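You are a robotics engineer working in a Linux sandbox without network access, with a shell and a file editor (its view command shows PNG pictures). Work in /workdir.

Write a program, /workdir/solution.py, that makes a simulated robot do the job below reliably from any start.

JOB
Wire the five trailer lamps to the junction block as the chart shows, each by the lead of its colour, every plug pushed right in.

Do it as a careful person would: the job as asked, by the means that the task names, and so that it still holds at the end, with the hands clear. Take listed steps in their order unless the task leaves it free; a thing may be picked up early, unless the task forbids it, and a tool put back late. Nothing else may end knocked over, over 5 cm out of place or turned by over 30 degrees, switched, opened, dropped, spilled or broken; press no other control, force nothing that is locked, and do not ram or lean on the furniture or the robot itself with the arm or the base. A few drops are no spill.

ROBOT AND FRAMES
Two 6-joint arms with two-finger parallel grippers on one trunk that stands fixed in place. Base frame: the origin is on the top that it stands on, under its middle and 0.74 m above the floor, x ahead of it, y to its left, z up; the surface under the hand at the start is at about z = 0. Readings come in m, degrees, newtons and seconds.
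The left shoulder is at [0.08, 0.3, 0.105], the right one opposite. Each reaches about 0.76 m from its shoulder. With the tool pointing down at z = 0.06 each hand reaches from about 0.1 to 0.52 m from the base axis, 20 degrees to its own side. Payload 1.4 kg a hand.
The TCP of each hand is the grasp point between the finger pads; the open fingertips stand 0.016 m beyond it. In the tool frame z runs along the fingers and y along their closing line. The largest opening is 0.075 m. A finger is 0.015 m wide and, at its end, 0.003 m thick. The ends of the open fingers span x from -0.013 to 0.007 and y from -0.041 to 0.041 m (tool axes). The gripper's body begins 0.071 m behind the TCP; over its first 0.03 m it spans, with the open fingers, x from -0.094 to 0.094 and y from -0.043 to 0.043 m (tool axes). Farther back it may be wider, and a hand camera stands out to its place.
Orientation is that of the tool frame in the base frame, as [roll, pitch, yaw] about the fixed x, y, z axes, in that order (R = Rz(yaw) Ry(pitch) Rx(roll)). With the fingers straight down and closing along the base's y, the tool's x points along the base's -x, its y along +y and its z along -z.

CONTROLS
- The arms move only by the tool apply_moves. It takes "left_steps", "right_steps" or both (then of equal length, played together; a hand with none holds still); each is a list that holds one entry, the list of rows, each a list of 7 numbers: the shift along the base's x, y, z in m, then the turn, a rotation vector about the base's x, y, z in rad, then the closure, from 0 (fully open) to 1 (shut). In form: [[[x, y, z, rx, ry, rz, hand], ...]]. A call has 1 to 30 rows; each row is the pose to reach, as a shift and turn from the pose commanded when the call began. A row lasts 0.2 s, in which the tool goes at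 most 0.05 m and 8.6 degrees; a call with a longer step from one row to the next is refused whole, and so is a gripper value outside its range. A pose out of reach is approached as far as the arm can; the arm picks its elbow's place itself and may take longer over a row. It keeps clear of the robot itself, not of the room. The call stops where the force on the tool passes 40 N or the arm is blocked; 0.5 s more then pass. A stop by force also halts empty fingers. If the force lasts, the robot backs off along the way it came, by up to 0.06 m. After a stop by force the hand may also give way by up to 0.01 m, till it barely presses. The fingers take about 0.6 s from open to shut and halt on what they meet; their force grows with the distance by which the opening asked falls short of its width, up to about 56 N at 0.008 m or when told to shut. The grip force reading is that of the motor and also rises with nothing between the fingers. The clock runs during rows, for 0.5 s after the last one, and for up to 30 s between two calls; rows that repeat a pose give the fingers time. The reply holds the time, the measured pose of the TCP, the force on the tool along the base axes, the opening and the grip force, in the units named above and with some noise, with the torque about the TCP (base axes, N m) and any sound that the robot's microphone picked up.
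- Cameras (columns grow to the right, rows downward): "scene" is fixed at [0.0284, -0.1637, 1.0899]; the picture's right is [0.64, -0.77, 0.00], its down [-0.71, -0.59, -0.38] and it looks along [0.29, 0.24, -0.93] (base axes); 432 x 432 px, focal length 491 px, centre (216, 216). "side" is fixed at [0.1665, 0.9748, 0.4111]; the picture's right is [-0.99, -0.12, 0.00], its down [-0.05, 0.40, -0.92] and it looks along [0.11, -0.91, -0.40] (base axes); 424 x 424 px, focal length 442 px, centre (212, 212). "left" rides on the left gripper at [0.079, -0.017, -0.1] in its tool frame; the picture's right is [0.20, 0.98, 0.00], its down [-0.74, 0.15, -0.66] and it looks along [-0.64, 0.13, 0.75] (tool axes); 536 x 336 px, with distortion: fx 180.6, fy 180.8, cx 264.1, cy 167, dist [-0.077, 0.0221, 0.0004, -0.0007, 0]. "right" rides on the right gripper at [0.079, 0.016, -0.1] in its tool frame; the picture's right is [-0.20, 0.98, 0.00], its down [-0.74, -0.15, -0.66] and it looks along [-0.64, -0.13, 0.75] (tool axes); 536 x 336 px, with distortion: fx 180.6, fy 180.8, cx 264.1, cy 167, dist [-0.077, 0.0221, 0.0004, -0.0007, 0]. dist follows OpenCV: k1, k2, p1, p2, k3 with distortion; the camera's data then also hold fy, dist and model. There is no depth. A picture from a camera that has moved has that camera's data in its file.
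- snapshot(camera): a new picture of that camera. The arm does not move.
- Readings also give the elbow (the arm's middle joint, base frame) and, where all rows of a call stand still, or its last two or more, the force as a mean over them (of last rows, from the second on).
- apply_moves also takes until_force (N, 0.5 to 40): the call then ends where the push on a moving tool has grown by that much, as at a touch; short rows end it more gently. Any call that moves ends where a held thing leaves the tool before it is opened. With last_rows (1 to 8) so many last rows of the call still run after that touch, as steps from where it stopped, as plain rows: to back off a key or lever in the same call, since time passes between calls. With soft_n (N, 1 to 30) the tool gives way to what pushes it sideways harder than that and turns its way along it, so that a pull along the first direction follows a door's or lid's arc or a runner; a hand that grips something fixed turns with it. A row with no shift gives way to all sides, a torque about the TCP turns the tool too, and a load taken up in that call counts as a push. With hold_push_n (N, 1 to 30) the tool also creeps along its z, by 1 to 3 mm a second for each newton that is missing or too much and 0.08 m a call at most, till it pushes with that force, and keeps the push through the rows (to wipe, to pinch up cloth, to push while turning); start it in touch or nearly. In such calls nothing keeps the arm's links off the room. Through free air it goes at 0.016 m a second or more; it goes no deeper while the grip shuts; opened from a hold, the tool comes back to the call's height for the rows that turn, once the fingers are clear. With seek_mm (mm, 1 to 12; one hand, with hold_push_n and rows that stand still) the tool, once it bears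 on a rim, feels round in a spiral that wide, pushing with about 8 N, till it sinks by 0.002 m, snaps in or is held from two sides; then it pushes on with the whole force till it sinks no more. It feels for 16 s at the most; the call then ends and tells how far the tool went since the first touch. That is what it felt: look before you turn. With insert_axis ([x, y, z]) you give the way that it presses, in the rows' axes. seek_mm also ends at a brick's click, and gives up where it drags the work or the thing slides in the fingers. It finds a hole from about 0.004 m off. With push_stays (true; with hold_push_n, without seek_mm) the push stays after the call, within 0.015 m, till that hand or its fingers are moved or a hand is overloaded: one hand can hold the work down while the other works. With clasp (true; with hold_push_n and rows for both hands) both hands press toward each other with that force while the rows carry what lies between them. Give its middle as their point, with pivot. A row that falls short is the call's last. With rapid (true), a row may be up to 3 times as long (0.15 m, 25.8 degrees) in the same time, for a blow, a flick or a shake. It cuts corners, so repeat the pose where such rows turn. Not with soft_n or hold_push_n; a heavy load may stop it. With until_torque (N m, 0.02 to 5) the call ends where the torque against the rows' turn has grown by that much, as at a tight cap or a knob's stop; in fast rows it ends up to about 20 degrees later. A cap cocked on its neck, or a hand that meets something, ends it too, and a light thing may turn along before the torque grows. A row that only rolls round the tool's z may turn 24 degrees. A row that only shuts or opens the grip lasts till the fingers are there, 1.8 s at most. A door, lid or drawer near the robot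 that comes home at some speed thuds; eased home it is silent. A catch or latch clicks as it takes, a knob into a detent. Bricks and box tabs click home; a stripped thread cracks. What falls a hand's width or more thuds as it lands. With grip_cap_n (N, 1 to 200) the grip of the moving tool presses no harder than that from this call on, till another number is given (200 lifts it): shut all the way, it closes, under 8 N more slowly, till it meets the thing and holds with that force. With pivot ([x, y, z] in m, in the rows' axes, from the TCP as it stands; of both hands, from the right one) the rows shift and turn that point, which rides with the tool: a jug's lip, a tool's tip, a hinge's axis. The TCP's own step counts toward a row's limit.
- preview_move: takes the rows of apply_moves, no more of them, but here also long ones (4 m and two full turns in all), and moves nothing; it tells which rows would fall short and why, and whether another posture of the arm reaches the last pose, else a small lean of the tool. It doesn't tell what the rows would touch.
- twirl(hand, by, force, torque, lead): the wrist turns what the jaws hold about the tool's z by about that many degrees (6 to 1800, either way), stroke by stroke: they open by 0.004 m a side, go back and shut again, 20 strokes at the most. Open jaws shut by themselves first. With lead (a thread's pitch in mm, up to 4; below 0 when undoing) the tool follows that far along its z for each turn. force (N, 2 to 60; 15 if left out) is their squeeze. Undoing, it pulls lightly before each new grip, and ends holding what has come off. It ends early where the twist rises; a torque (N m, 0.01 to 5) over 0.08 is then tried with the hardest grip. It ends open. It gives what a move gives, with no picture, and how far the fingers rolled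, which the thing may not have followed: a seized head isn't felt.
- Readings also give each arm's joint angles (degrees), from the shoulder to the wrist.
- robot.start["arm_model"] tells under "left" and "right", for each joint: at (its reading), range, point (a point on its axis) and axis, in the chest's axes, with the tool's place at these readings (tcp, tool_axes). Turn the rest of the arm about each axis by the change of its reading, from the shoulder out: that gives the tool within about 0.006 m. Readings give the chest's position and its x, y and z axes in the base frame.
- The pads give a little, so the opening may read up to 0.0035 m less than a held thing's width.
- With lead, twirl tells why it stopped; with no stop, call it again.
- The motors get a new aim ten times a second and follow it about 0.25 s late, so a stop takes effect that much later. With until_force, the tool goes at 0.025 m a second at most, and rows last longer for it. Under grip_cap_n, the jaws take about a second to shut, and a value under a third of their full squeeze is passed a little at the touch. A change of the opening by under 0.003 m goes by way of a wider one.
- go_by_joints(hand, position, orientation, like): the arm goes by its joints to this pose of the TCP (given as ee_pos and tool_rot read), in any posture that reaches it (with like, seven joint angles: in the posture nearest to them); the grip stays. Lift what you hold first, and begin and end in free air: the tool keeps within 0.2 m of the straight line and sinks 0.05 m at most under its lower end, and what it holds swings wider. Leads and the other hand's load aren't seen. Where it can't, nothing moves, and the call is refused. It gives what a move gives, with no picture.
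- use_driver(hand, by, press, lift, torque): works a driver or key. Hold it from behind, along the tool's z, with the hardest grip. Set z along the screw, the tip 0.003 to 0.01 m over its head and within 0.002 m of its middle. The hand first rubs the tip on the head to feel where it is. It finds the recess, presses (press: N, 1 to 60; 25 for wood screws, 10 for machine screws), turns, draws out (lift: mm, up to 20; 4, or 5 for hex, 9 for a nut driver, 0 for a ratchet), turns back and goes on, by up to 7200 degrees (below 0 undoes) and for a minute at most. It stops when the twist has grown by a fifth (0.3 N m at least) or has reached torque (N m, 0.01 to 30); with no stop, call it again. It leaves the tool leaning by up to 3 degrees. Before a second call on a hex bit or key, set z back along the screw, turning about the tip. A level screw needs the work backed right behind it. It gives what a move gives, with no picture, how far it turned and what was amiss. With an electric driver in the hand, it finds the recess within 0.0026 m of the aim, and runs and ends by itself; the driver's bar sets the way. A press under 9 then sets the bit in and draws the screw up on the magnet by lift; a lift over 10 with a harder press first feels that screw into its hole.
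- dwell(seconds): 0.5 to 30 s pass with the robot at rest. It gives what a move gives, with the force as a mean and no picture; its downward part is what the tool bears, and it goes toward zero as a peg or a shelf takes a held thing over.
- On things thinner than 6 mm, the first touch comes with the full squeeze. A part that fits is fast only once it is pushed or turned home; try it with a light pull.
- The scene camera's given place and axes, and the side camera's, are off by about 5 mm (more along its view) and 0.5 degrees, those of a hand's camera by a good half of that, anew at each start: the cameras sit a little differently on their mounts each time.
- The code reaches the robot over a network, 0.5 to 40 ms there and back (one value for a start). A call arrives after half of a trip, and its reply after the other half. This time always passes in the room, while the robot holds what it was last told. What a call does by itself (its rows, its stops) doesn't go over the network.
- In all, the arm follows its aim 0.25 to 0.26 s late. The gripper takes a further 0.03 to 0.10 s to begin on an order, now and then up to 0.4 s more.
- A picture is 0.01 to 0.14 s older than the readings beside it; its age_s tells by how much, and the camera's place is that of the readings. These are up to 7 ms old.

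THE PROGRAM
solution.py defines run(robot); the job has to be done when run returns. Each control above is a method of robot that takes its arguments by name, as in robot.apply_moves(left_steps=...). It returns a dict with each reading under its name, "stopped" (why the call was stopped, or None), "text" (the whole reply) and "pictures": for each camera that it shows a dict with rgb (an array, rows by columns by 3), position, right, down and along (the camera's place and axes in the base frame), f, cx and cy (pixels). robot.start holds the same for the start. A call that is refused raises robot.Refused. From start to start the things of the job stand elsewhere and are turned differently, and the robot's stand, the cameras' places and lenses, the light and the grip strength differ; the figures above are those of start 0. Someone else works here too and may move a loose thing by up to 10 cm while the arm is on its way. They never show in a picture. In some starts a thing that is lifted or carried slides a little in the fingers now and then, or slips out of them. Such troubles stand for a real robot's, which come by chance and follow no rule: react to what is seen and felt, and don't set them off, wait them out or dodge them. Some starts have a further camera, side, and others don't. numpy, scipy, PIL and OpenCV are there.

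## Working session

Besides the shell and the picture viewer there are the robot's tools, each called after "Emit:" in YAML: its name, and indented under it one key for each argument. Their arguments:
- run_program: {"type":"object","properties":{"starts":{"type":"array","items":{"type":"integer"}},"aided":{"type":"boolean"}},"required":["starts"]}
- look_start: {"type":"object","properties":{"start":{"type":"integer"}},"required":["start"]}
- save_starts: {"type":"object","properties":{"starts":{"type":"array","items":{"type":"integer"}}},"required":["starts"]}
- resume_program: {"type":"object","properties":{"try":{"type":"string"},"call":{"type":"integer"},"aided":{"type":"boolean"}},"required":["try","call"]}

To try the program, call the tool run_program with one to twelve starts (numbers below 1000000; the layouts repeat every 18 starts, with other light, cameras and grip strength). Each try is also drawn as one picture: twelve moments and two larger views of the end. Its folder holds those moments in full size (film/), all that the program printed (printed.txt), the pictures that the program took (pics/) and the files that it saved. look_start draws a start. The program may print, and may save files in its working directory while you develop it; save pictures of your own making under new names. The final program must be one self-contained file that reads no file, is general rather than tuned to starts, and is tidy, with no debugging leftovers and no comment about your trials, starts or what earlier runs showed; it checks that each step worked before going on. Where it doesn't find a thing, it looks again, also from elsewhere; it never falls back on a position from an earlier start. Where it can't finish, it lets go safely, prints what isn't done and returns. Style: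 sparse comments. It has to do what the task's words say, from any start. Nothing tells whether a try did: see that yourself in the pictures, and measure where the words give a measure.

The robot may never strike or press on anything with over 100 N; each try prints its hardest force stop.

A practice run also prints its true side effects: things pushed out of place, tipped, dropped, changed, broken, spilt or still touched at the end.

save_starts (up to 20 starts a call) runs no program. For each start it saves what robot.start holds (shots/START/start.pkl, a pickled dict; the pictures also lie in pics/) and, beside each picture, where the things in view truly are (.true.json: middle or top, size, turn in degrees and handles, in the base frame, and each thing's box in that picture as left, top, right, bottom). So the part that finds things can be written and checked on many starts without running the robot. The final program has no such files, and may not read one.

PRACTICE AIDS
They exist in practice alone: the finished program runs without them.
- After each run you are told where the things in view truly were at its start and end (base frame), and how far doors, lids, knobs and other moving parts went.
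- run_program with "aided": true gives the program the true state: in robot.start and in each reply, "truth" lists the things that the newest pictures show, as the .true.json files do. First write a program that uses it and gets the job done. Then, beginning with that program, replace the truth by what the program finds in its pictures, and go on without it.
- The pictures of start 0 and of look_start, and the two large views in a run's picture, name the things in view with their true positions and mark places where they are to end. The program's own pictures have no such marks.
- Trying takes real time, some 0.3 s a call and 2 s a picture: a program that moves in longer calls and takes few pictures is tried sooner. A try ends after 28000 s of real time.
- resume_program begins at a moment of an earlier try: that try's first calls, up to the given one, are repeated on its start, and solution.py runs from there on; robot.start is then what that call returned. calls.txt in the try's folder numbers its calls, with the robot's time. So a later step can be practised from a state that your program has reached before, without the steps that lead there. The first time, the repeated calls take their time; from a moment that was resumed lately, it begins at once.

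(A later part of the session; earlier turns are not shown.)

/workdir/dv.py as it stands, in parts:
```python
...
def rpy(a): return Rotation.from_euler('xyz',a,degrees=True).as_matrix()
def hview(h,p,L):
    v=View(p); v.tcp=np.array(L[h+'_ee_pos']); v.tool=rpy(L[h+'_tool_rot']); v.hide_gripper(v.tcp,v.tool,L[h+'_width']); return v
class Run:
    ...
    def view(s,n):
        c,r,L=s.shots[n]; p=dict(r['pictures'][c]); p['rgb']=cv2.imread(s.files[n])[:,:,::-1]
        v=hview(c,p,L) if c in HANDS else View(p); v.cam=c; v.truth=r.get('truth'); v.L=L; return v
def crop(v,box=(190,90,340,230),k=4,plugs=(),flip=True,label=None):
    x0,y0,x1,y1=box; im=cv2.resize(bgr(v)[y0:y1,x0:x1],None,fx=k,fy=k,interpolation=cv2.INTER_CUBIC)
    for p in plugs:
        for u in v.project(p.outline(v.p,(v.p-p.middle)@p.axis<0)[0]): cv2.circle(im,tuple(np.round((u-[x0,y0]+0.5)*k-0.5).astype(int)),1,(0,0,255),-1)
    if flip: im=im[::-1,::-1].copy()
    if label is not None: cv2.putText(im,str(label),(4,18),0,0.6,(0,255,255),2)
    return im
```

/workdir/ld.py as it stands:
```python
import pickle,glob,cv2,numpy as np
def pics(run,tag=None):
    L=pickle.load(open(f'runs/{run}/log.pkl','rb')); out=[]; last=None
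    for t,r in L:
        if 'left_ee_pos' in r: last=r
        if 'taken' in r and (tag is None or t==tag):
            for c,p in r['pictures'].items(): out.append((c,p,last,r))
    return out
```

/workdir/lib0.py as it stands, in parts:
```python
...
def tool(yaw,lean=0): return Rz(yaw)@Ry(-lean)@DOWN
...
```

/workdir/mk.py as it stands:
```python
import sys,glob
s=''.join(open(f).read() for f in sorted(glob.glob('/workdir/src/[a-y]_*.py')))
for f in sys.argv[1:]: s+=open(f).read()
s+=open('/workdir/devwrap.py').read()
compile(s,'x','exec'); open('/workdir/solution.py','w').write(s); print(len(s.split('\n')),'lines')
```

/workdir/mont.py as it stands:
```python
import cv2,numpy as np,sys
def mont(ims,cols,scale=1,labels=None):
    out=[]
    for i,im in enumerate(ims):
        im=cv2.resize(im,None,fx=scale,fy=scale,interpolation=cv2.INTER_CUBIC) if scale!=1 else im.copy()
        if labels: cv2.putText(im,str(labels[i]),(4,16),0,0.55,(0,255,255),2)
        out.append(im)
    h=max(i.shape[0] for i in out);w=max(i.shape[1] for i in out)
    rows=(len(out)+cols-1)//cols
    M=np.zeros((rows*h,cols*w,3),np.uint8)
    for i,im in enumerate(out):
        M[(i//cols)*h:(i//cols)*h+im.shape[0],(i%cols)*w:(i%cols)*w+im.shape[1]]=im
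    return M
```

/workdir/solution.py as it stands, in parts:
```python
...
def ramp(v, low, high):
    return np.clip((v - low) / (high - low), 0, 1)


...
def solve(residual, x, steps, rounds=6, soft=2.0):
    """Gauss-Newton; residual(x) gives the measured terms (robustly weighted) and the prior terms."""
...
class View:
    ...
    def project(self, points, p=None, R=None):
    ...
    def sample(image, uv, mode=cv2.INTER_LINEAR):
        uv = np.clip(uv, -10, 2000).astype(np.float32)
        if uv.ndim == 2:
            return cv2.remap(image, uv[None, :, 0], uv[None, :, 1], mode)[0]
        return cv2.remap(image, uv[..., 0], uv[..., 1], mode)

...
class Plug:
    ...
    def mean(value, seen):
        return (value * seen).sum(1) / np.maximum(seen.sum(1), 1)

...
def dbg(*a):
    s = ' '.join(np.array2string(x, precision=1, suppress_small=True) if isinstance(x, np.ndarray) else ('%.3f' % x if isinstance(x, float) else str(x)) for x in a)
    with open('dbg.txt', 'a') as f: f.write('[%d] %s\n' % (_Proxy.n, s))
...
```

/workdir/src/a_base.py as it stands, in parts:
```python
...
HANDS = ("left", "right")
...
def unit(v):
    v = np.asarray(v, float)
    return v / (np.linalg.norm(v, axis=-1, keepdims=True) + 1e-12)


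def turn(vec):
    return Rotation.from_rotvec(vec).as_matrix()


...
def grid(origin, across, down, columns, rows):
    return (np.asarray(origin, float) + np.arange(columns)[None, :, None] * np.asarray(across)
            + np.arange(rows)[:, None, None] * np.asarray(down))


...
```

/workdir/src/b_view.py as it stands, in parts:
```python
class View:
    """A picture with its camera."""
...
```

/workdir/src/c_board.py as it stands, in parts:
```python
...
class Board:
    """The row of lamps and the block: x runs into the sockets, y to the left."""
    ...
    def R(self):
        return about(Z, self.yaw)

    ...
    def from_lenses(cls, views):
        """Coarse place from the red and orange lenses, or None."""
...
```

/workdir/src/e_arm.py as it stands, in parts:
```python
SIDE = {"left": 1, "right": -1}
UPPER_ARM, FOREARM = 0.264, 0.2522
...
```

```bash
cd /workdir; cat > sh.py <<'E'
import sys,re
s=open(sys.argv[1]).read()
s=re.sub(r'\n\[\d+\] (rot|true)',r' \1',s); s=re.sub(r' +',' ',s)
print('\n'.join(l[:330] for l in s.split('\n')))
E
python3 sh.py runs/005_start4/dbg.txt | sed 's/\[0. 0. 0.\] //; s/mv l 1//' | head -30
```

```text
[1] true [([0.357, 0.285, 0.035], 88)]
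[2]  [2.5 0. 0. ] -> t20.7 [354.8 285.9 52.9] F [-6. -0.8 2.9] w11.7 rot [-178.2, 36.0, -178.5] T [-0.02, -0.14, 0.03] [] true [([0.358, 0.285, 0.035], 88)]
[4]  [2.5 0. 0. ] -> t21.4 [355.6 285.8 52.9] F [-8.4 -0.5 5. ] w11.7 rot [-178.2, 35.6, -178.5] T [0.0, -0.18, 0.03] [] true [([0.359, 0.285, 0.035], 88)]
[6]  [2.5 0. 0. ] -> t22.2 [356.8 285.3 52.8] F [-9.2 -0.5 8.1] w11.7 rot [-178.2, 35.2, -178.6] T [-0.06, -0.18, 0.0] [] true [([0.36, 0.285, 0.035], 87)]
[8]  [2.5 0. 0. ] -> t22.9 [357.7 285.8 52.5] F [-11.7 -0.6 12.8] w11.7 rot [-178.3, 34.7, -178.6] T [-0.04, -0.23, 0.04] [] true [([0.361, 0.285, 0.035], 87)]
[10]  [2.5 0. 0. ] -> t23.7 [357.9 285.5 52.6] F [-10.5 0.7 12.5] w11.7 rot [-178.3, 34.4, -178.6] T [0.0, -0.2, -0.01] [] true [([0.361, 0.285, 0.035], 87)]
[12]  [2.5 0. 0. ] -> t24.4 [358.6 285.7 52.5] F [-13.2 0.8 14.8] w11.7 rot [-178.3, 34.0, -178.6] T [-0.02, -0.26, 0.01] [] true [([0.361, 0.285, 0.035], 86)]
[14]  [2.5 0. 0. ] -> t25.1 [359.1 285.5 51.7] F [-14.6 0.6 16.3] w11.7 rot [-178.4, 33.5, -178.7] T [-0.06, -0.32, -0.02] [] true [([0.361, 0.285, 0.035], 86)]
[16]  [2.5 0. 0. ] -> t25.9 [359.1 285.6 49.8] F [-16. 0.6 17.2] w11.7 rot [-178.5, 32.8, -178.7] T [-0.01, -0.32, 0.02] [] true [([0.362, 0.285, 0.035], 87)]
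[18]  [2.5 0. 0. ] -> t26.6 [359.5 285.8 49.6] F [-15.8 -0.5 16.6] w11.7 rot [-178.5, 32.1, -178.7] T [0.06, -0.27, 0.06] [] true [([0.362, 0.285, 0.035], 86)]
[20]  [2.5 0. 0. ] -> t27.3 [359.8 285.6 49.2] F [-16.6 0.1 19. ] w11.7 rot [-178.4, 31.8, -178.7] T [0.03, -0.33, 0.0] [] true [([0.362, 0.285, 0.035], 86)]
[22]  [2.5 0. 0. ] -> t28.1 [363.2 285.5 49.5] F [-15.5 -0.3 16.7] w11.6 rot [-178.4, 32.1, -178.7] T [0.04, -0.31, 0.09] ['heard: snap'] true [([0.365, 0.285, 0.035], 87)]
[24]  [2.5 0. 0. ] -> t28.8 [363.3 286. 49. ] F [-17. -0.9 19.2] w11.6 rot [-178.4, 31.6, -178.6] T [0.03, -0.32, 0.03] [] true [([0.365, 0.285, 0.035], 87)]
[26]  [2.5 0. 0. ] -> t29.5 [363.7 285.8 48.3] F [-17.3 -0.3 20.1] w11.6 rot [-178.4, 31.0, -178.6] T [0.01, -0.29, 0.02] [] true [([0.365, 0.285, 0.035], 87)]
[28]  [2.5 0. 0. ] -> t30.3 [364. 286. 47.4] F [-21.5 -0.3 22.8] w11.7 rot [-178.3, 30.5, -178.5] T [0.05, -0.78, 0.09] [] true [([0.366, 0.285, 0.034], 88)]
[30]  [2.5 0. 0. ] -> t31.0 [364.1 285.6 47.3] F [-22.8 -0.5 23.8] w11.7 rot [-178.2, 30.0, -178.2] T [0.04, -0.89, 0.16] [] true [([0.365, 0.285, 0.035], 88)]
[32]  [2.5 0. 0. ] -> t31.7 [364.1 285.5 47.4] F [-22.9 -0.1 24.8] w11.7 rot [-178.2, 29.3, -178.1] T [0.0, -0.85, 0.2] [] true [([0.365, 0.285, 0.035], 87)]
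[34]  [2.5 0. 0. ] -> t32.5 [364.1 285.1 47.3] F [-24.6 0.1 27.3] w11.7 rot [-178.3, 28.7, -178.0] T [0.01, -0.98, 0.23] [] true [([0.365, 0.285, 0.035], 87)]
[36]  [2.5 0. 0. ] -> t33.3 [363.2 284.7 51. ] F [-6.9 -0.1 13.1] w11.6 stopped in row 1 (left hand): the force on the tool passed its limit at 41 N (the readings are from after the stop); the commanded pose is now the measured one rot [-178.1, 28.7, -177.9] T [0.1, -0.06, 0.04] ['stops so far: 1, the hardest at
[38]  [-4. 0. 0.] -> t34.0 [363. 284.8 51.1] F [-1.1 -0.6 11.8] w11.6 rot [-178.1, 29.2, -177.9] T [0.02, -0.03, 0.01] ['stops so far: 1, the hardest at 41 N'] true [([0.365, 0.285, 0.035], 87)]
[40]  [-4. 0. 0.] -> t34.8 [362.7 284.9 51.6] F [2. 0.1 6.6] w11.6 rot [-178.0, 30.1, -177.9] T [0.08, -0.02, 0.01] ['stops so far: 1, the hardest at 41 N'] true [([0.365, 0.285, 0.035], 88)]
[42]  [-4. 0. 0.] -> t35.5 [362.4 285. 51.9] F [ 4.5 -0.7 1.4] w11.6 rot [-177.9, 31.0, -177.9] T [0.06, -0.01, 0.0] ['stops so far: 1, the hardest at 41 N'] true [([0.365, 0.285, 0.035], 89)]
[44]  [-4. 0. 0.] -> t36.2 [362. 285.4 51.9] F [ 8. -1.2 -3.9] w11.6 rot [-177.9, 31.7, -177.8] T [0.05, 0.04, 0.04] ['stops so far: 1, the hardest at 41 N'] true [([0.365, 0.285, 0.034], 89)]
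[46]  [-4. 0. 0.] -> t36.9 [361.1 284.6 52.1] F [14.6 -0.2 -8.6] w11.6 rot [-177.8, 32.5, -177.8] T [0.04, 0.09, -0.07] ['stops so far: 1, the hardest at 41 N'] true [([0.365, 0.285, 0.034], 90)]
[48]  [-4. 0. 0.] -> t37.7 [355.6 285.3 52.1] F [ 7.4 -0.4 -0.3] w11.6 rot [-177.7, 32.2, -177.7] T [0.03, -0.15, 0.07] ['stops so far: 1, the hardest at 41 N'] true [([0.358, 0.285, 0.034], 90)]
[50]  [-4. 0. 0.] -> t38.4 [338.7 285.4 47.6] F [ 2.6 -0.2 0.7] w11.6 rot [-178.1, 29.0, -178.0] T [-0.06, -0.07, 0.0] ['stops so far: 1, the hardest at 41 N'] true [([0.34, 0.286, 0.03], 86)]
[52]  [-4. 0. 0.] -> t39.1 [333.8 285.1 46.7] F [ 4. 0.8 -0.5] w11.6 rot [-178.2, 28.7, -178.1] T [-0.04, -0.1, -0.06] ['stops so far: 1, the hardest at 41 N'] true [([0.335, 0.286, 0.03], 86)]
[54]  [-4. 0. 0.] -> t39.9 [329.2 284.7 47.1] F [3. 1. 0.3] w11.6 rot [-178.2, 28.7, -178.2] T [-0.04, -0.06, -0.01] ['stops so far: 1, the hardest at 41 N'] true [([0.331, 0.286, 0.03], 86)]
[56]  [-4. 0. 0.] -> t40.6 [324.9 284.2 46.2] F [ 3. 0.5 -0.6] w11.6 rot [-178.2, 28.6, -178.2] T [-0.02, 0.01, -0.05] ['stops so far: 1, the hardest at 41 N'] true [([0.326, 0.285, 0.029], 86)]
[58]  [-4. 0. 0.] -> t41.3 [321.5 285. 46.3] F [2.6 0.2 0.3] w11.6 rot [-178.2, 28.7, -178.1] T [-0.01, -0.03, 0.01] ['stops so far: 1, the hardest at 41 N'] true [([0.323, 0.285, 0.029], 86)]
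```

```bash
cd /workdir; cat > t6.py <<'E'
from dv import *
def chain(hand,p,R):
    base = np.array([0.06, 0.3 * SIDE[hand], 0.105])
    W = p - 0.044 * R[:, 0] - 0.1662 * R[:, 2]
    out = unit((W-base) * [1, 1, 0]); across = np.array([-out[1], out[0], 0.0])
    sideways = R[:, 2] @ across; link = unit(R[:, 2] - sideways * across); wrist = W-base - 0.074 * link
    r, h = wrist @ out - 0.02, wrist[2]
    bend = np.arccos((r * r + h * h - UPPER_ARM ** 2 - FOREARM ** 2) / (2 * UPPER_ARM * FOREARM))
    sh = np.arctan2(r, h) - np.arctan2(FOREARM * np.sin(bend), UPPER_ARM + FOREARM * np.cos(bend))
    pitch = np.arctan2(link @ out, link[2]) % (2 * np.pi) - sh - bend
    zero = np.cross(across, link)
    roll = np.arctan2(np.cross(zero, R[:, 0]) @ R[:, 2], zero @ R[:, 0])
    elbow = base + 0.02 * out + UPPER_ARM * (np.sin(sh) * out + np.cos(sh) * Z)
    return np.array([np.arctan2(out[1],out[0]),sh,bend,pitch,np.arcsin(sideways),roll]),np.array([base,base+0.02*out,elbow,base+wrist,W,W]),np.array([Z,across,across,across,np.cross(link,across),R[:,2]])
def data(R,h,c=None,upto=999):
    out=[]
    for n,(kind,a,r) in R.calls.items():
        if n>upto: break
        if kind=='start' and c is None: c=[np.array(r[h+'_ee_pos']),rpy(r[h+'_tool_rot'])]
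        if kind!='apply_moves' or h+'_steps' not in a: continue
        row=np.array(a[h+'_steps'][0][-1]); p,Rm=np.array(r[h+'_ee_pos']),rpy(r[h+'_tool_rot'])
        c=[c[0]+row[:3],turn(row[3:6])@c[1]]
        if r['stopped']: c=[p,Rm]; continue
        q,P,A=chain(h,p,Rm); qc=chain(h,*c)[0]
        F,T=np.array(r[h+'_ft_force']),np.array(r[h+'_ft_torque'])
        tau=-np.sum(A*(np.cross(p-P,F)+T),1)
        out.append((n,qc-q,tau))
    return out,c
if __name__=='__main__':
    D,_=data(Run('005_start4'),'left',upto=35)
    for n,dq,tau in D: print(n,np.degrees(dq),tau)
    dq=np.array([d[1] for d in D]); tau=np.array([d[2] for d in D])
    for j in range(6): print(j,np.polyfit(dq[:,j],tau[:,j],1))
    for st in (0,4,6):
      for h in HANDS:
        D,_=data(Run(f'004_start{st}'),h,upto=8 if h=='left' else 32)
        for n,dq,tau in D: print(st,h,n,np.degrees(dq),tau)
E
python3 t6.py
```

```text
2 [ 0.01  0.22 -0.18 -0.13 -0.06  0.09] [ 0.29  0.63 -0.7  -0.86  0.18  0.07]
4 [ 0.04  0.32 -0.09 -0.74 -0.05  0.13] [ 0.24  1.12 -0.69 -1.15  0.13  0.05]
6 [ 0.12  0.31  0.07 -1.28 -0.02  0.14] [ 0.28  1.95  0.1  -1.02  0.21  0.06]
8 [ 0.07  0.28  0.23 -1.92 -0.06  0.11] [ 0.3   3.18  0.94 -1.07  0.2   0.09]
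10 [ 0.15  0.61  0.13 -2.45 -0.09  0.19] [-0.05  3.13  1.14 -0.9  -0.02 -0.03]
12 [ 0.1   0.72  0.18 -3.01 -0.04  0.16] [-0.06  3.69  1.11 -1.25 -0.01 -0.01]
14 [ 0.19  0.73  0.18 -3.52 -0.11  0.17] [ 0.05  4.1   1.19 -1.39  0.08 -0.  ]
16 [ 0.22  0.6   0.1  -4.01 -0.19  0.23] [ 0.03  4.24  0.95 -1.69  0.02  0.  ]
18 [ 0.17  0.52  0.38 -4.91 -0.12  0.2 ] [ 0.31  4.04  0.72 -1.8   0.13  0.05]
20 [ 0.15  0.77  0.19 -5.26  0.01  0.2 ] [ 0.21  4.73  1.27 -1.74  0.1  -0.01]
22 [ 0.18  0.82  0.1  -4.92 -0.03  0.21] [ 0.23  4.18  0.87 -1.69  0.1   0.08]
24 [ 0.08  0.94  0.05 -5.5  -0.    0.23] [ 0.48  4.81  1.18 -1.84  0.25  0.06]
26 [ 0.12  0.89  0.14 -6.13  0.01  0.28] [ 0.32  5.02  1.27 -1.92  0.18  0.03]
28 [ 0.03  0.93  0.06 -6.58  0.13  0.31] [ 0.3   6.02  1.22 -2.22  0.13  0.07]
30 [ 0.1   1.07  0.07 -7.23  0.07  0.65] [ 0.32  6.34  1.18 -2.39  0.15  0.14]
32 [ 0.13  1.09  0.31 -8.19  0.05  0.78] [ 0.16  6.59  1.36 -2.46  0.11  0.18]
34 [ 0.29  1.16  0.41 -8.97 -0.14  1.03] [ 0.11  7.33  1.66 -2.61  0.06  0.19]
0 [-54.44   0.33]
1 [332.37   0.09]
2 [184.29   0.43]
3 [11.99 -0.73]
4 [22.16  0.13]
5 [11.06  0.  ]
0 left 1 [ 0.04  0.04 -0.03  0.03 -0.25  0.37] [-0.05  0.42  1.02  0.56 -0.07 -0.01]
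0 left 3 [ -4.45   4.47  -2.73   6.84  -5.53 -18.25] [-0.34 -0.28 -1.03 -0.63 -0.17 -0.17]
0 left 5 [ -9.63  10.23   0.3    4.98 -14.68 -37.82] [-0.04  0.04 -0.33 -0.44 -0.11 -0.2 ]
0 left 7 [-14.04  18.41   5.63  -5.32 -24.84 -54.88] [-0.11 -0.15 -0.73 -0.6  -0.11 -0.25]
0 right 30 [-0.12  0.16 -0.13  0.   -0.03  0.08] [ 0.22 -0.52 -1.19 -0.91  0.02  0.17]
0 right 32 [-7.77 -8.65 13.18  5.15  7.14 21.05] [-0.58  0.1   0.77  0.64 -0.1  -0.06]
4 left 1 [-0.12  0.21 -0.11 -0.18  0.23 -0.17] [0.18 0.65 1.09 0.34 0.11 0.1 ]
4 left 3 [-0.15  0.06 -0.    0.15  0.18 -0.49] [ 0.05  0.02 -0.07 -0.06  0.06 -0.  ]
4 left 5 [ 0.38 -0.05 -0.05 -0.03  0.1   0.64] [0.07 0.25 0.34 0.04 0.01 0.03]
4 left 7 [ 0.08 -0.09  0.08 -0.1   0.   -0.1 ] [-0.17 -0.26 -1.1  -0.79  0.07 -0.12]
4 right 30 [-0.03  0.53 -0.44 -0.04 -0.17  0.09] [-0.16  0.41  0.59  0.25 -0.07 -0.02]
4 right 32 [-10.27  -4.92   6.47   3.89   3.21  11.12] [-0.3   0.21  0.56  0.25 -0.09 -0.05]
6 left 1 [-0.11 -0.24  0.01  0.19  0.48 -0.33] [0.07 0.21 1.1  0.77 0.02 0.04]
6 left 3 [ 0.04  2.85 -3.13  4.54 -2.21 -8.68] [-0.27 -0.54 -1.9  -1.38  0.13 -0.23]
6 left 5 [  0.21   8.47  -2.19   3.06  -6.52 -20.58] [0.23 0.27 0.27 0.01 0.04 0.01]
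6 left 7 [  0.4   16.13  -0.33  -2.42 -11.49 -31.54] [0.33 0.01 0.77 0.7  0.03 0.11]
6 right 30 [-0.07 -0.12  0.07 -0.1  -0.32  0.05] [-0.06  0.53  0.49  0.1   0.03  0.04]
6 right 32 [-0.06 -0.27  0.28 -0.02  0.2   0.19] [-0.16  0.03  0.7   0.58  0.07 -0.1 ]
```

```bash
cd /workdir
cat > t7.py <<'E'
from dv import *
V=[]
for i in range(18):
    s=pickle.load(open(f'shots/{i}/start.pkl','rb'))
    for h in HANDS:
        v=hview(h,s['pictures'][h],s); v.w=s[h+'_width']; v.h=h; V.append(v)
for st in (0,1,4,6,8,13):
    h,p,L,r=pics(f'003_start{st}','fingers')[0]; v=hview(h,p,L); v.w=L[h+'_width']; v.h=h; V.append(v)
ZS=np.array([0.013,0.010,0.007,0.004,0.001,-0.002,-0.005,-0.008,-0.011,-0.014,-0.018,-0.022,-0.026,-0.03])
T=np.interp(-ZS,[-0.016,0,0.02,0.035],[0.002,0.007,0.013,0.022]); FX=np.interp(-ZS,[-0.016,0,0.02,0.035],[-0.004,-0.017,-0.036,-0.06])
def model(w,T,FX):
    P=[];O=[]
    for s in(-1,1):
        P+=[np.c_[0*ZS+0.007,s*(w/2+T),ZS],np.c_[FX,0*ZS+s*w/2,ZS]]
    return np.array(P)
def measure(v,shift,reach):
    P=model(0.075,T,FX); uv=v.project(v.tcp+(P-shift)@v.tool.T)
    tan=unit(np.gradient(uv,axis=1)); n=tan[...,::-1]*[1,-1]
    other=uv[[1,0,3,2]]; n*=np.sign(np.sum(n*(uv-other),-1).mean(1))[:,None,None]
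    uv=uv.reshape(-1,2); n=n.reshape(-1,2)
    steps=np.arange(-reach-2,reach+2.01,0.25)
    prof=v.sample(v.grey,uv[:,None]+steps[None,:,None]*n[:,None],cv2.INTER_CUBIC)
    rise=ndimage.gaussian_filter1d(prof,2.5,axis=1,order=1,mode='nearest')*4
    k=4+np.argmax(rise[:,4:-4],1); i=np.arange(len(k))
    a,b,c=rise[i,k-1],rise[i,k],rise[i,k+1]
    off=steps[k]+0.25*np.clip(0.5*(c-a)/np.maximum(2*b-a-c,1e-6),-1,1)
    return uv+off[:,None]*n,n,ramp(b,0.05,0.2)
for v in V: v.shift=np.zeros(3)
for it in range(5):
    rows=[]
    for v in V:
        for reach in ((5,3) if it<2 else (2,)):
            px,n,sure=measure(v,v.shift,reach)
            def res(x,T=None,FX=None):
                P=model(0.075,globals()['T'] if T is None else T,globals()['FX'] if FX is None else FX).reshape(-1,3)
                return np.sum((v.project(v.tcp+(P-x*0.0015)@v.tool.T)-px)*n,1)*sure/0.4,x
            v.shift=solve(res,v.shift/0.0015,[0.01]*3,4,soft=2.0)*0.0015
        x=v.shift/0.0015; r=res(x)[0]; v.r=r*0.4/np.maximum(sure,1e-3); v.sure=sure
        rows.append((r,(res(x,T+0.001,FX+0.001)[0]-r)))
    r=np.array([a for a,b in rows]).reshape(len(V),2,2,-1); J=np.array([b for a,b in rows]).reshape(r.shape)
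    w=1/(1+(r/3)**2); d=-(w*J*r).sum((0,1))/(w*J*J).sum((0,1))*0.001
    T=T+d[0]; FX=FX+d[1]
    print(it,'mean shift',[np.mean([v.shift for v in V[:36] if v.h==h],0)*1e3 for h in HANDS],'std',np.std([v.shift for v in V],0)*1e3,'res',np.median(np.abs(np.concatenate([v.r[v.sure>.5] for v in V]))))
print(ZS*1e3);print(T*1e3);print(FX*1e3)
for k,st in enumerate((0,1,4,6,8,13)): print(V[2*st].shift*1e3,V[36+k].shift*1e3,(V[2*st].sure>.5).sum())
for h in HANDS:
    print(h,np.array([[np.median([v.r[j] for v in V if v.h==h and v.sure[j]>.5]+[0]) for j in range(56)]]).reshape(4,-1))
    print(np.array([(v.p+v.tool@v.shift-v.tcp)@v.tool for v in V[:36] if v.h==h]).T*1e3)
E
python3 t7.py
```

```text
0 mean shift [array([ 1.63, -0.1 ,  5.84]), array([1.32, 0.03, 3.63])] std [2.51 1.99 3.34] res 0.6442044157728914
1 mean shift [array([2.34, 0.04, 5.95]), array([1.65, 0.1 , 4.05])] std [2.68 2.04 3.32] res 0.2860233861120956
2 mean shift [array([2.37, 0.07, 5.83]), array([1.67, 0.06, 3.99])] std [2.67 2.04 3.36] res 0.2580161555651517
3 mean shift [array([2.37, 0.08, 5.7 ]), array([1.65, 0.05, 3.88])] std [2.66 2.04 3.38] res 0.255037342238189
4 mean shift [array([2.36, 0.09, 5.58]), array([1.63, 0.04, 3.75])] std [2.67 2.04 3.4 ] res 0.25904756185443345
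[ 13.  10.   7.   4.   1.  -2.  -5.  -8. -11. -14. -18. -22. -26. -30.]
[ 4.3   4.8   5.43  5.95  6.47  7.01  7.6   8.44  9.69 10.91 12.59 14.27 16.05 17.7 ]
[ -9.72 -12.28 -14.55 -16.78 -18.72 -20.45 -22.37 -24.33 -26.2  -28.3  -31.12 -33.92 -36.72 -39.41]
[1.01 2.21 8.4 ] [0.49 0.62 8.12] 31
[ 1.87 -0.34  5.06] [0.89 0.34 4.31] 29
[6.98 0.9  3.83] [8.76 1.42 3.28] 37
[-1.01  1.61  6.48] [0.98 2.39 6.83] 40
[3.3  0.41 5.17] [ 4.29 -0.16  3.4 ] 53
[-2.79  2.04  8.89] [-1.58  2.3   8.33] 27
left [[ 0.14  0.1   0.2   0.24  0.16  0.19  0.28  0.21  0.25  0.3   0.11  0.25  0.14  0.24]
 [ 0.01  0.   -0.16 -0.11 -0.03  0.    0.1   0.22  0.29  0.38  0.61  0.75  0.82  1.02]
 [-0.16 -0.25 -0.24 -0.29 -0.3  -0.27 -0.29 -0.3  -0.25 -0.25 -0.35 -0.42 -0.26 -0.31]
 [ 0.27  0.04  0.19  0.    0.01  0.   -0.07 -0.17 -0.09 -0.14 -0.08 -0.09 -0.08 -0.11]]
[[  78.94   80.67   78.85   86.65   86.51   79.86   78.84   82.95   80.95   83.9    81.09   78.74   82.9    76.78   78.34   82.04   82.51   79.13]
 [ -14.8   -15.55  -15.47  -19.2   -15.41  -20.41  -14.9   -19.07  -15.5   -14.47  -11.94  -15.55  -16.23  -14.65  -16.94  -18.4   -15.91  -16.85]
 [ -91.94  -95.25  -92.23  -99.81  -96.57  -94.04  -93.81  -98.47  -95.26  -98.29  -93.67  -92.19 -102.22  -91.81  -92.17  -93.82  -91.2   -92.27]]
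right [[-0.16 -0.41 -0.31 -0.21 -0.27 -0.31 -0.34 -0.33 -0.28 -0.29 -0.27 -0.27 -0.23 -0.35]
 [ 0.28  0.24  0.16  0.21  0.04 -0.09 -0.07 -0.18 -0.24 -0.27 -0.2  -0.26 -0.3  -0.4 ]
 [ 0.18  0.12  0.14  0.14  0.13  0.17  0.28  0.29  0.23  0.28  0.26  0.17  0.33  0.22]
 [-0.09 -0.08 -0.11 -0.08  0.02  0.06  0.08  0.18  0.26  0.43  0.66  0.7   0.88  1.05]]
[[  77.25   76.36   76.92   82.97   83.86   80.02   82.08   78.21   81.41   83.74   80.86   81.72   82.22   79.64   78.75   81.71   79.22   78.35]
 [  16.41   12.23   20.15   16.04   17.19   14.88   15.58   12.33   16.1    15.88   17.58   15.05   19.27   13.18   17.7    17.86   20.21   16.73]
 [ -93.05  -94.29 -108.73  -99.45  -97.88  -95.91  -99.38  -94.23  -96.33  -98.44  -97.67  -93.52  -97.4   -94.21  -95.3   -96.39  -91.51  -93.11]]
```

```bash
cd /workdir; python3 - <<'E'
s=open('t7.py').read()
s=s.replace("for v in V: v.shift=np.zeros(3)","""for v in V: v.shift=np.zeros(3)
def tips(v,shift,reach):
    P=np.array([[0.007,s*0.0388,0.016] for s in(-1,1)]); uv=v.project(v.tcp+(P-shift)@v.tool.T)
    n=unit(uv-v.project(v.tcp+(np.array([[0.002,s*0.040,0.008] for s in(-1,1)])-shift)@v.tool.T))
    steps=np.arange(-reach-2,reach+2.01,0.25)
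    prof=np.min([v.sample(v.grey,uv[:,None]+steps[None,:,None]*n[:,None]+k*n[:,None,::-1]*[1,-1],cv2.INTER_CUBIC) for k in(-1.5,-.75,0,.75,1.5)],0)
    rise=ndimage.gaussian_filter1d(prof,2.5,axis=1,order=1,mode='nearest')*4
    k=4+np.argmax(rise[:,4:-4],1); i=np.arange(2)
    return steps[k],rise[i,k]
""")
s=s.replace("    T=T+d[0]; FX=FX+d[1]","""    T=T+d[0]; FX=FX+d[1]
    m=np.mean([v.shift for v in V[:36]],0)*[1,0,1]
    # regauge: keep the silhouettes, move the shape so that the mean shift is zero
    for v in V: v.shift=v.shift-m
    for _ in range(2):
        rows=[]
        for v in V:
            px,n,sure=measure(v,v.shift,3)
            f=lambda T,FX: np.sum((v.project(v.tcp+(model(0.075,T,FX).reshape(-1,3)-v.shift)@v.tool.T)-px)*n,1)*sure/0.4
            rows.append((f(T,FX),f(T+0.001,FX+0.001)-f(T,FX)))
        r=np.array([a for a,b in rows]).reshape(len(V),2,2,-1); J=np.array([b for a,b in rows]).reshape(r.shape)
        w=1/(1+(r/4)**2); d=-(w*J*r).sum((0,1))/(w*J*J).sum((0,1))*0.001; T=T+d[0]; FX=FX+d[1]""").replace("range(5)","range(7)").replace("it<2","it<5")
s+="""
t=np.array([tips(v,v.shift,3) for v in V]); print(np.where(t[:,1]>0.08,t[:,0],np.nan).T)
ims=[]
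for v in V[:4]+V[36:40]:
    im=crop(v,(190,110,340,210),3,flip=False)
    for u in v.project(v.tcp+(model(0.075,T,FX).reshape(-1,3)-v.shift)@v.tool.T): cv2.circle(im,tuple(np.round((u-[190,110]+0.5)*3-0.5).astype(int)),1,(0,0,255),-1)
    ims.append(im)
cv2.imwrite('v/a.png',mont(ims,4))
"""
open('t7.py','w').write(s)
E
python3 t7.py | grep -v '^ *\[\[* *-*[0-9][0-9]\.'
```

```text
0 mean shift [array([ 0.16, -0.1 ,  1.1 ]), array([-0.16,  0.03, -1.1 ])] std [2.51 1.99 3.34] res 0.6442044157728914
1 mean shift [array([0.49, 0.08, 0.72]), array([-0.49,  0.05, -0.72])] std [2.85 2.11 2.85] res 0.19115972361235184
2 mean shift [array([0.49, 0.13, 0.6 ]), array([-0.49,  0.04, -0.6 ])] std [2.85 2.13 2.75] res 0.16909013069317447
3 mean shift [array([0.49, 0.15, 0.62]), array([-0.49,  0.02, -0.62])] std [2.86 2.13 2.77] res 0.16713204243611957
4 mean shift [array([0.5 , 0.15, 0.61]), array([-0.5 ,  0.02, -0.61])] std [2.87 2.13 2.78] res 0.16395843125826415
5 mean shift [array([0.49, 0.15, 0.65]), array([-0.49,  0.01, -0.65])] std [2.87 2.13 2.79] res 0.15833076001889396
6 mean shift [array([0.49, 0.15, 0.64]), array([-0.49,  0.01, -0.64])] std [2.86 2.13 2.8 ] res 0.15733800048915497
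[ 1.84  2.79  3.24  3.75  4.31  4.78  5.32  5.87  6.39  7.08  8.63 10.29 11.99 13.69]
[ -7.09 -10.18 -12.66 -15.22 -17.4  -19.48 -21.32 -23.15 -25.   -26.88 -29.44 -32.2  -34.83 -37.64]
[-1.03  2.26  3.3 ] [-1.33  0.81  3.31] 30
[ 0.   -0.3  -0.27] [-0.85  0.56 -0.62] 27
[ 4.99  0.95 -1.43] [ 6.69  1.47 -1.91] 36
[-2.54  1.61  1.97] [-0.92  2.46  1.75] 37
[1.54 0.55 0.51] [ 2.05 -0.2  -1.65] 52
[-4.56  2.1   3.84] [-3.54  2.37  3.51] 25
left [[ 0.06  0.18  0.13  0.05  0.1   0.01  0.02  0.09  0.09  0.03  0.07  0.03  0.02  0.07]
 [-0.15 -0.07 -0.04 -0.07 -0.22 -0.17 -0.12 -0.03  0.07  0.12  0.21  0.37  0.47  0.61]
 [ 0.07  0.1  -0.07 -0.02  0.   -0.04 -0.02  0.06 -0.04 -0.15 -0.18 -0.22 -0.28 -0.25]
 [ 0.33  0.36  0.26  0.31  0.18  0.15  0.1   0.04 -0.08 -0.1  -0.13 -0.15 -0.2  -0.24]]
right [[-0.13  0.1   0.   -0.04  0.04  0.    0.   -0.    0.   -0.1  -0.13 -0.16 -0.16 -0.11]
 [ 0.39  0.49  0.36  0.28  0.29  0.34  0.06 -0.   -0.01 -0.13 -0.15 -0.14 -0.34 -0.2 ]
 [ 0.    0.06  0.03  0.1   0.1  -0.02  0.04  0.03  0.03  0.09  0.06  0.02  0.15  0.  ]
 [-0.11 -0.27 -0.18 -0.19 -0.18 -0.11 -0.    0.    0.01  0.12  0.21  0.31  0.54  0.62]]
[[  nan -2.5  -2.     nan   nan  3.25 -2.     nan -2.5    nan -2.25   nan -2.5    nan   nan   nan -2.75   nan -2.5  -2.   -2.5  -2.25 -3.25  1.5  -1.5    nan -2.     nan -3.5   0.   -2.75   nan
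  -2.5    nan -2.75   nan   nan   nan -2.25   nan -2.75   nan]
 [  nan   nan   nan   nan   nan  4.     nan   nan   nan -2.25   nan -2.25   nan -1.5    nan   nan   nan -2.5  -1.75  1.25 -2.25   nan   nan -0.25   nan   nan   nan   nan   nan -2.     nan   nan
    nan -2.25 -2.5  -2.25   nan   nan   nan   nan   nan   nan]]
```

View /workdir/v/a.png

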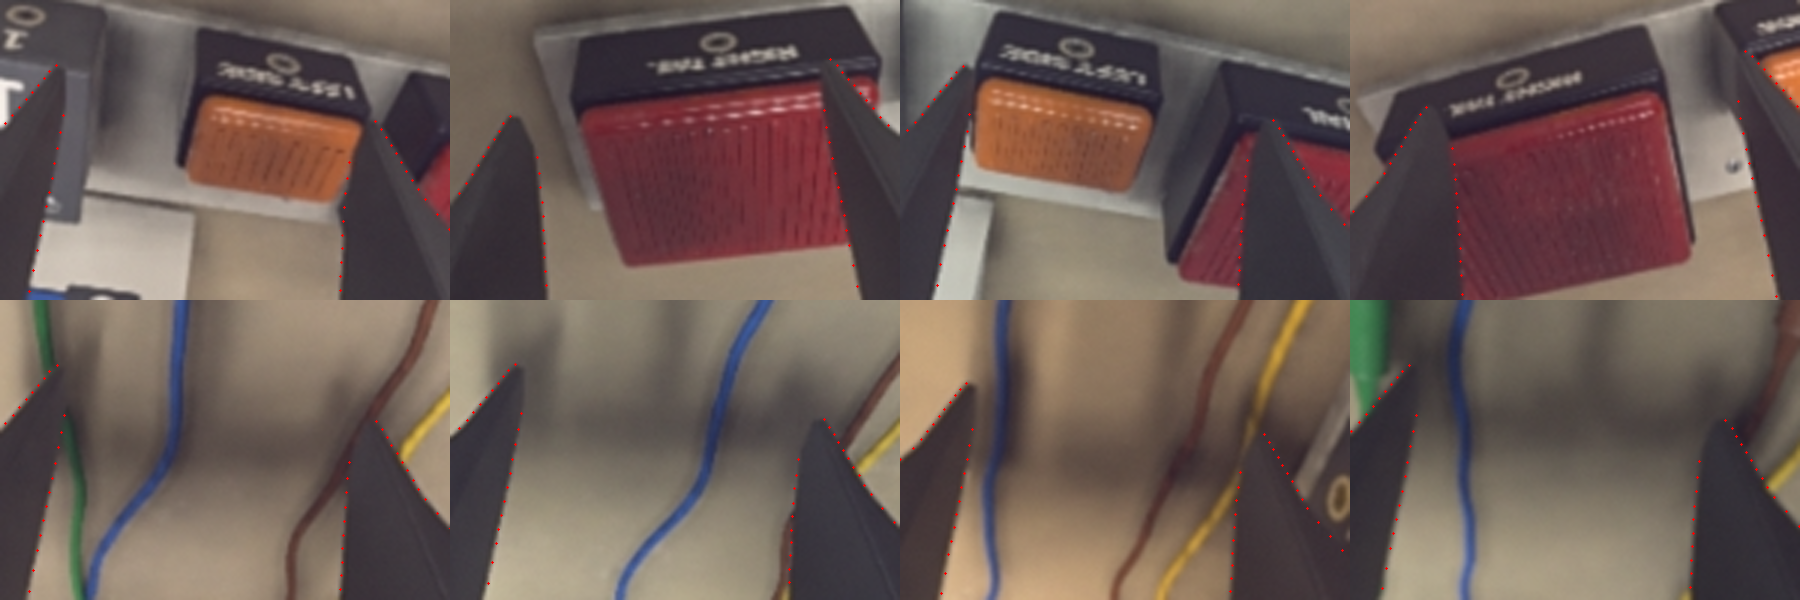

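```bash
cd /workdir; cat > t8.py <<'E'
from dv import *
ims=[]
for i in range(18):
    s=pickle.load(open(f'shots/{i}/start.pkl','rb')); v=View(s['pictures']['scene'])
    b=Board.from_lenses([View(p) for p in s['pictures'].values()])
    ch=[t for t in json.load(open(f'shots/{i}/pics/000_scene.true.json'))['things'] if 'chart' in t['name']]
    print(i,v.p,'%.0f'%v.K[0,0],'side' in s['pictures'],b.origin[:2],b.yaw,[(np.array(c['centre'])-b.origin,c['yaw'],c['size'],c['tilt']) for c in ch])
    if i in (0,8,15,16):
        im=np.clip(v.sample(v.rgb,v.project(grid([0.6,0.7,0],-0.0015*Y,-0.0015*X,933,470)),cv2.INTER_CUBIC),0,255)[:,:,::-1].astype(np.uint8).copy()
        for x in np.arange(-0.1,0.6,0.1):
            for y in np.arange(-0.7,0.71,0.1): cv2.circle(im,(int((0.7-y)/0.0015),int((0.6-x)/0.0015)),2,(0,0,255) if abs(x)>0.01 and abs(y)>0.01 else (255,0,0),-1)
        ims.append(im)
M=mont(ims,2)
P=pics('003_start0','other')+pics('003_start4','other')[:1]
cv2.imwrite('v/a.png',np.vstack([M,cv2.resize(mont([cv2.flip(p['rgb'][:,:,::-1].copy(),-1) for h,p,L,r in P[:3]],3),(M.shape[1],390))]))
E
python3 t8.py
```

```text
0 [ 0.03 -0.16  1.09] 491 True [0.43 0.15] 0 [(array([ 0.22, -0.04,  0.13]), -92.0, [0.42, 0.193, 0.265], 0)]
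1 [-0.31 -0.49  1.18] 594 True [0.43 0.1 ] 0 [(array([ 0.22, -0.05,  0.13]), -92.0, [0.42, 0.193, 0.265], 0)]
2 [-0.25 -0.45  0.82] 498 True [0.42 0.1 ] 0 [(array([ 0.22, -0.03,  0.13]), -90.0, [0.42, 0.193, 0.265], 0)]
3 [-0.23  0.64  1.22] 594 True [0.43 0.1 ] 0 [(array([ 0.21, -0.09,  0.13]), -89.0, [0.42, 0.193, 0.265], 0)]
4 [-0.48  0.83  0.93] 594 True [0.38 0.1 ] 0 [(array([ 0.22, -0.06,  0.13]), -90.0, [0.42, 0.193, 0.265], 0)]
5 [-0.04  0.87  1.04] 594 True [0.42 0.01] -2 [(array([ 0.23, -0.07,  0.13]), -90.0, [0.42, 0.193, 0.265], 0)]
6 [-0.16  0.84  1.51] 594 True [0.43 0.  ] 0 [(array([ 0.22, -0.06,  0.13]), -92.0, [0.42, 0.193, 0.265], 0)]
7 [-0.27 -0.45  0.73] 490 True [0.42 0.11] 0 [(array([ 0.23, -0.03,  0.13]), -90.0, [0.42, 0.193, 0.265], 0)]
8 [-0.31 -0.5   0.8 ] 454 True [0.33 0.05] 0 [(array([ 0.21, -0.07,  0.13]), -90.0, [0.42, 0.193, 0.265], 0)]
9 [0.08 0.65 0.91] 474 True [0.43 0.16] 0 []
10 [ 0.04 -0.1   1.07] 468 True [0.44 0.14] 0 []
11 [-0.07  0.54  0.9 ] 511 True [0.43 0.05] 0 [(array([ 0.22, -0.07,  0.13]), -89.0, [0.42, 0.193, 0.265], 0)]
12 [-0.3   1.05  1.47] 594 True [0.42 0.11] 0 [(array([ 0.22, -0.14,  0.13]), -91.0, [0.42, 0.193, 0.265], 0)]
13 [-0.3   0.92  0.93] 594 True [0.43 0.1 ] 0 [(array([ 0.23, -0.06,  0.13]), -90.0, [0.42, 0.193, 0.265], 0)]
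14 [-0.52  0.85  1.4 ] 594 True [0.42 0.06] 0 [(array([ 0.23, -0.06,  0.13]), -91.0, [0.42, 0.193, 0.265], 0)]
15 [-0.26 -0.45  0.82] 484 True [0.43 0.1 ] 0 [(array([ 0.22, -0.06,  0.13]), -91.0, [0.42, 0.193, 0.265], 0)]
16 [-0.28  0.4   0.84] 499 True [0.37 0.  ] 0 [(array([ 0.23, -0.06,  0.13]), -90.0, [0.42, 0.193, 0.265], 0)]
17 [-0.21  0.98  1.44] 594 True [ 0.43 -0.  ] -2 [(array([ 0.22, -0.08,  0.13]), -91.0, [0.42, 0.193, 0.265], 0)]
```

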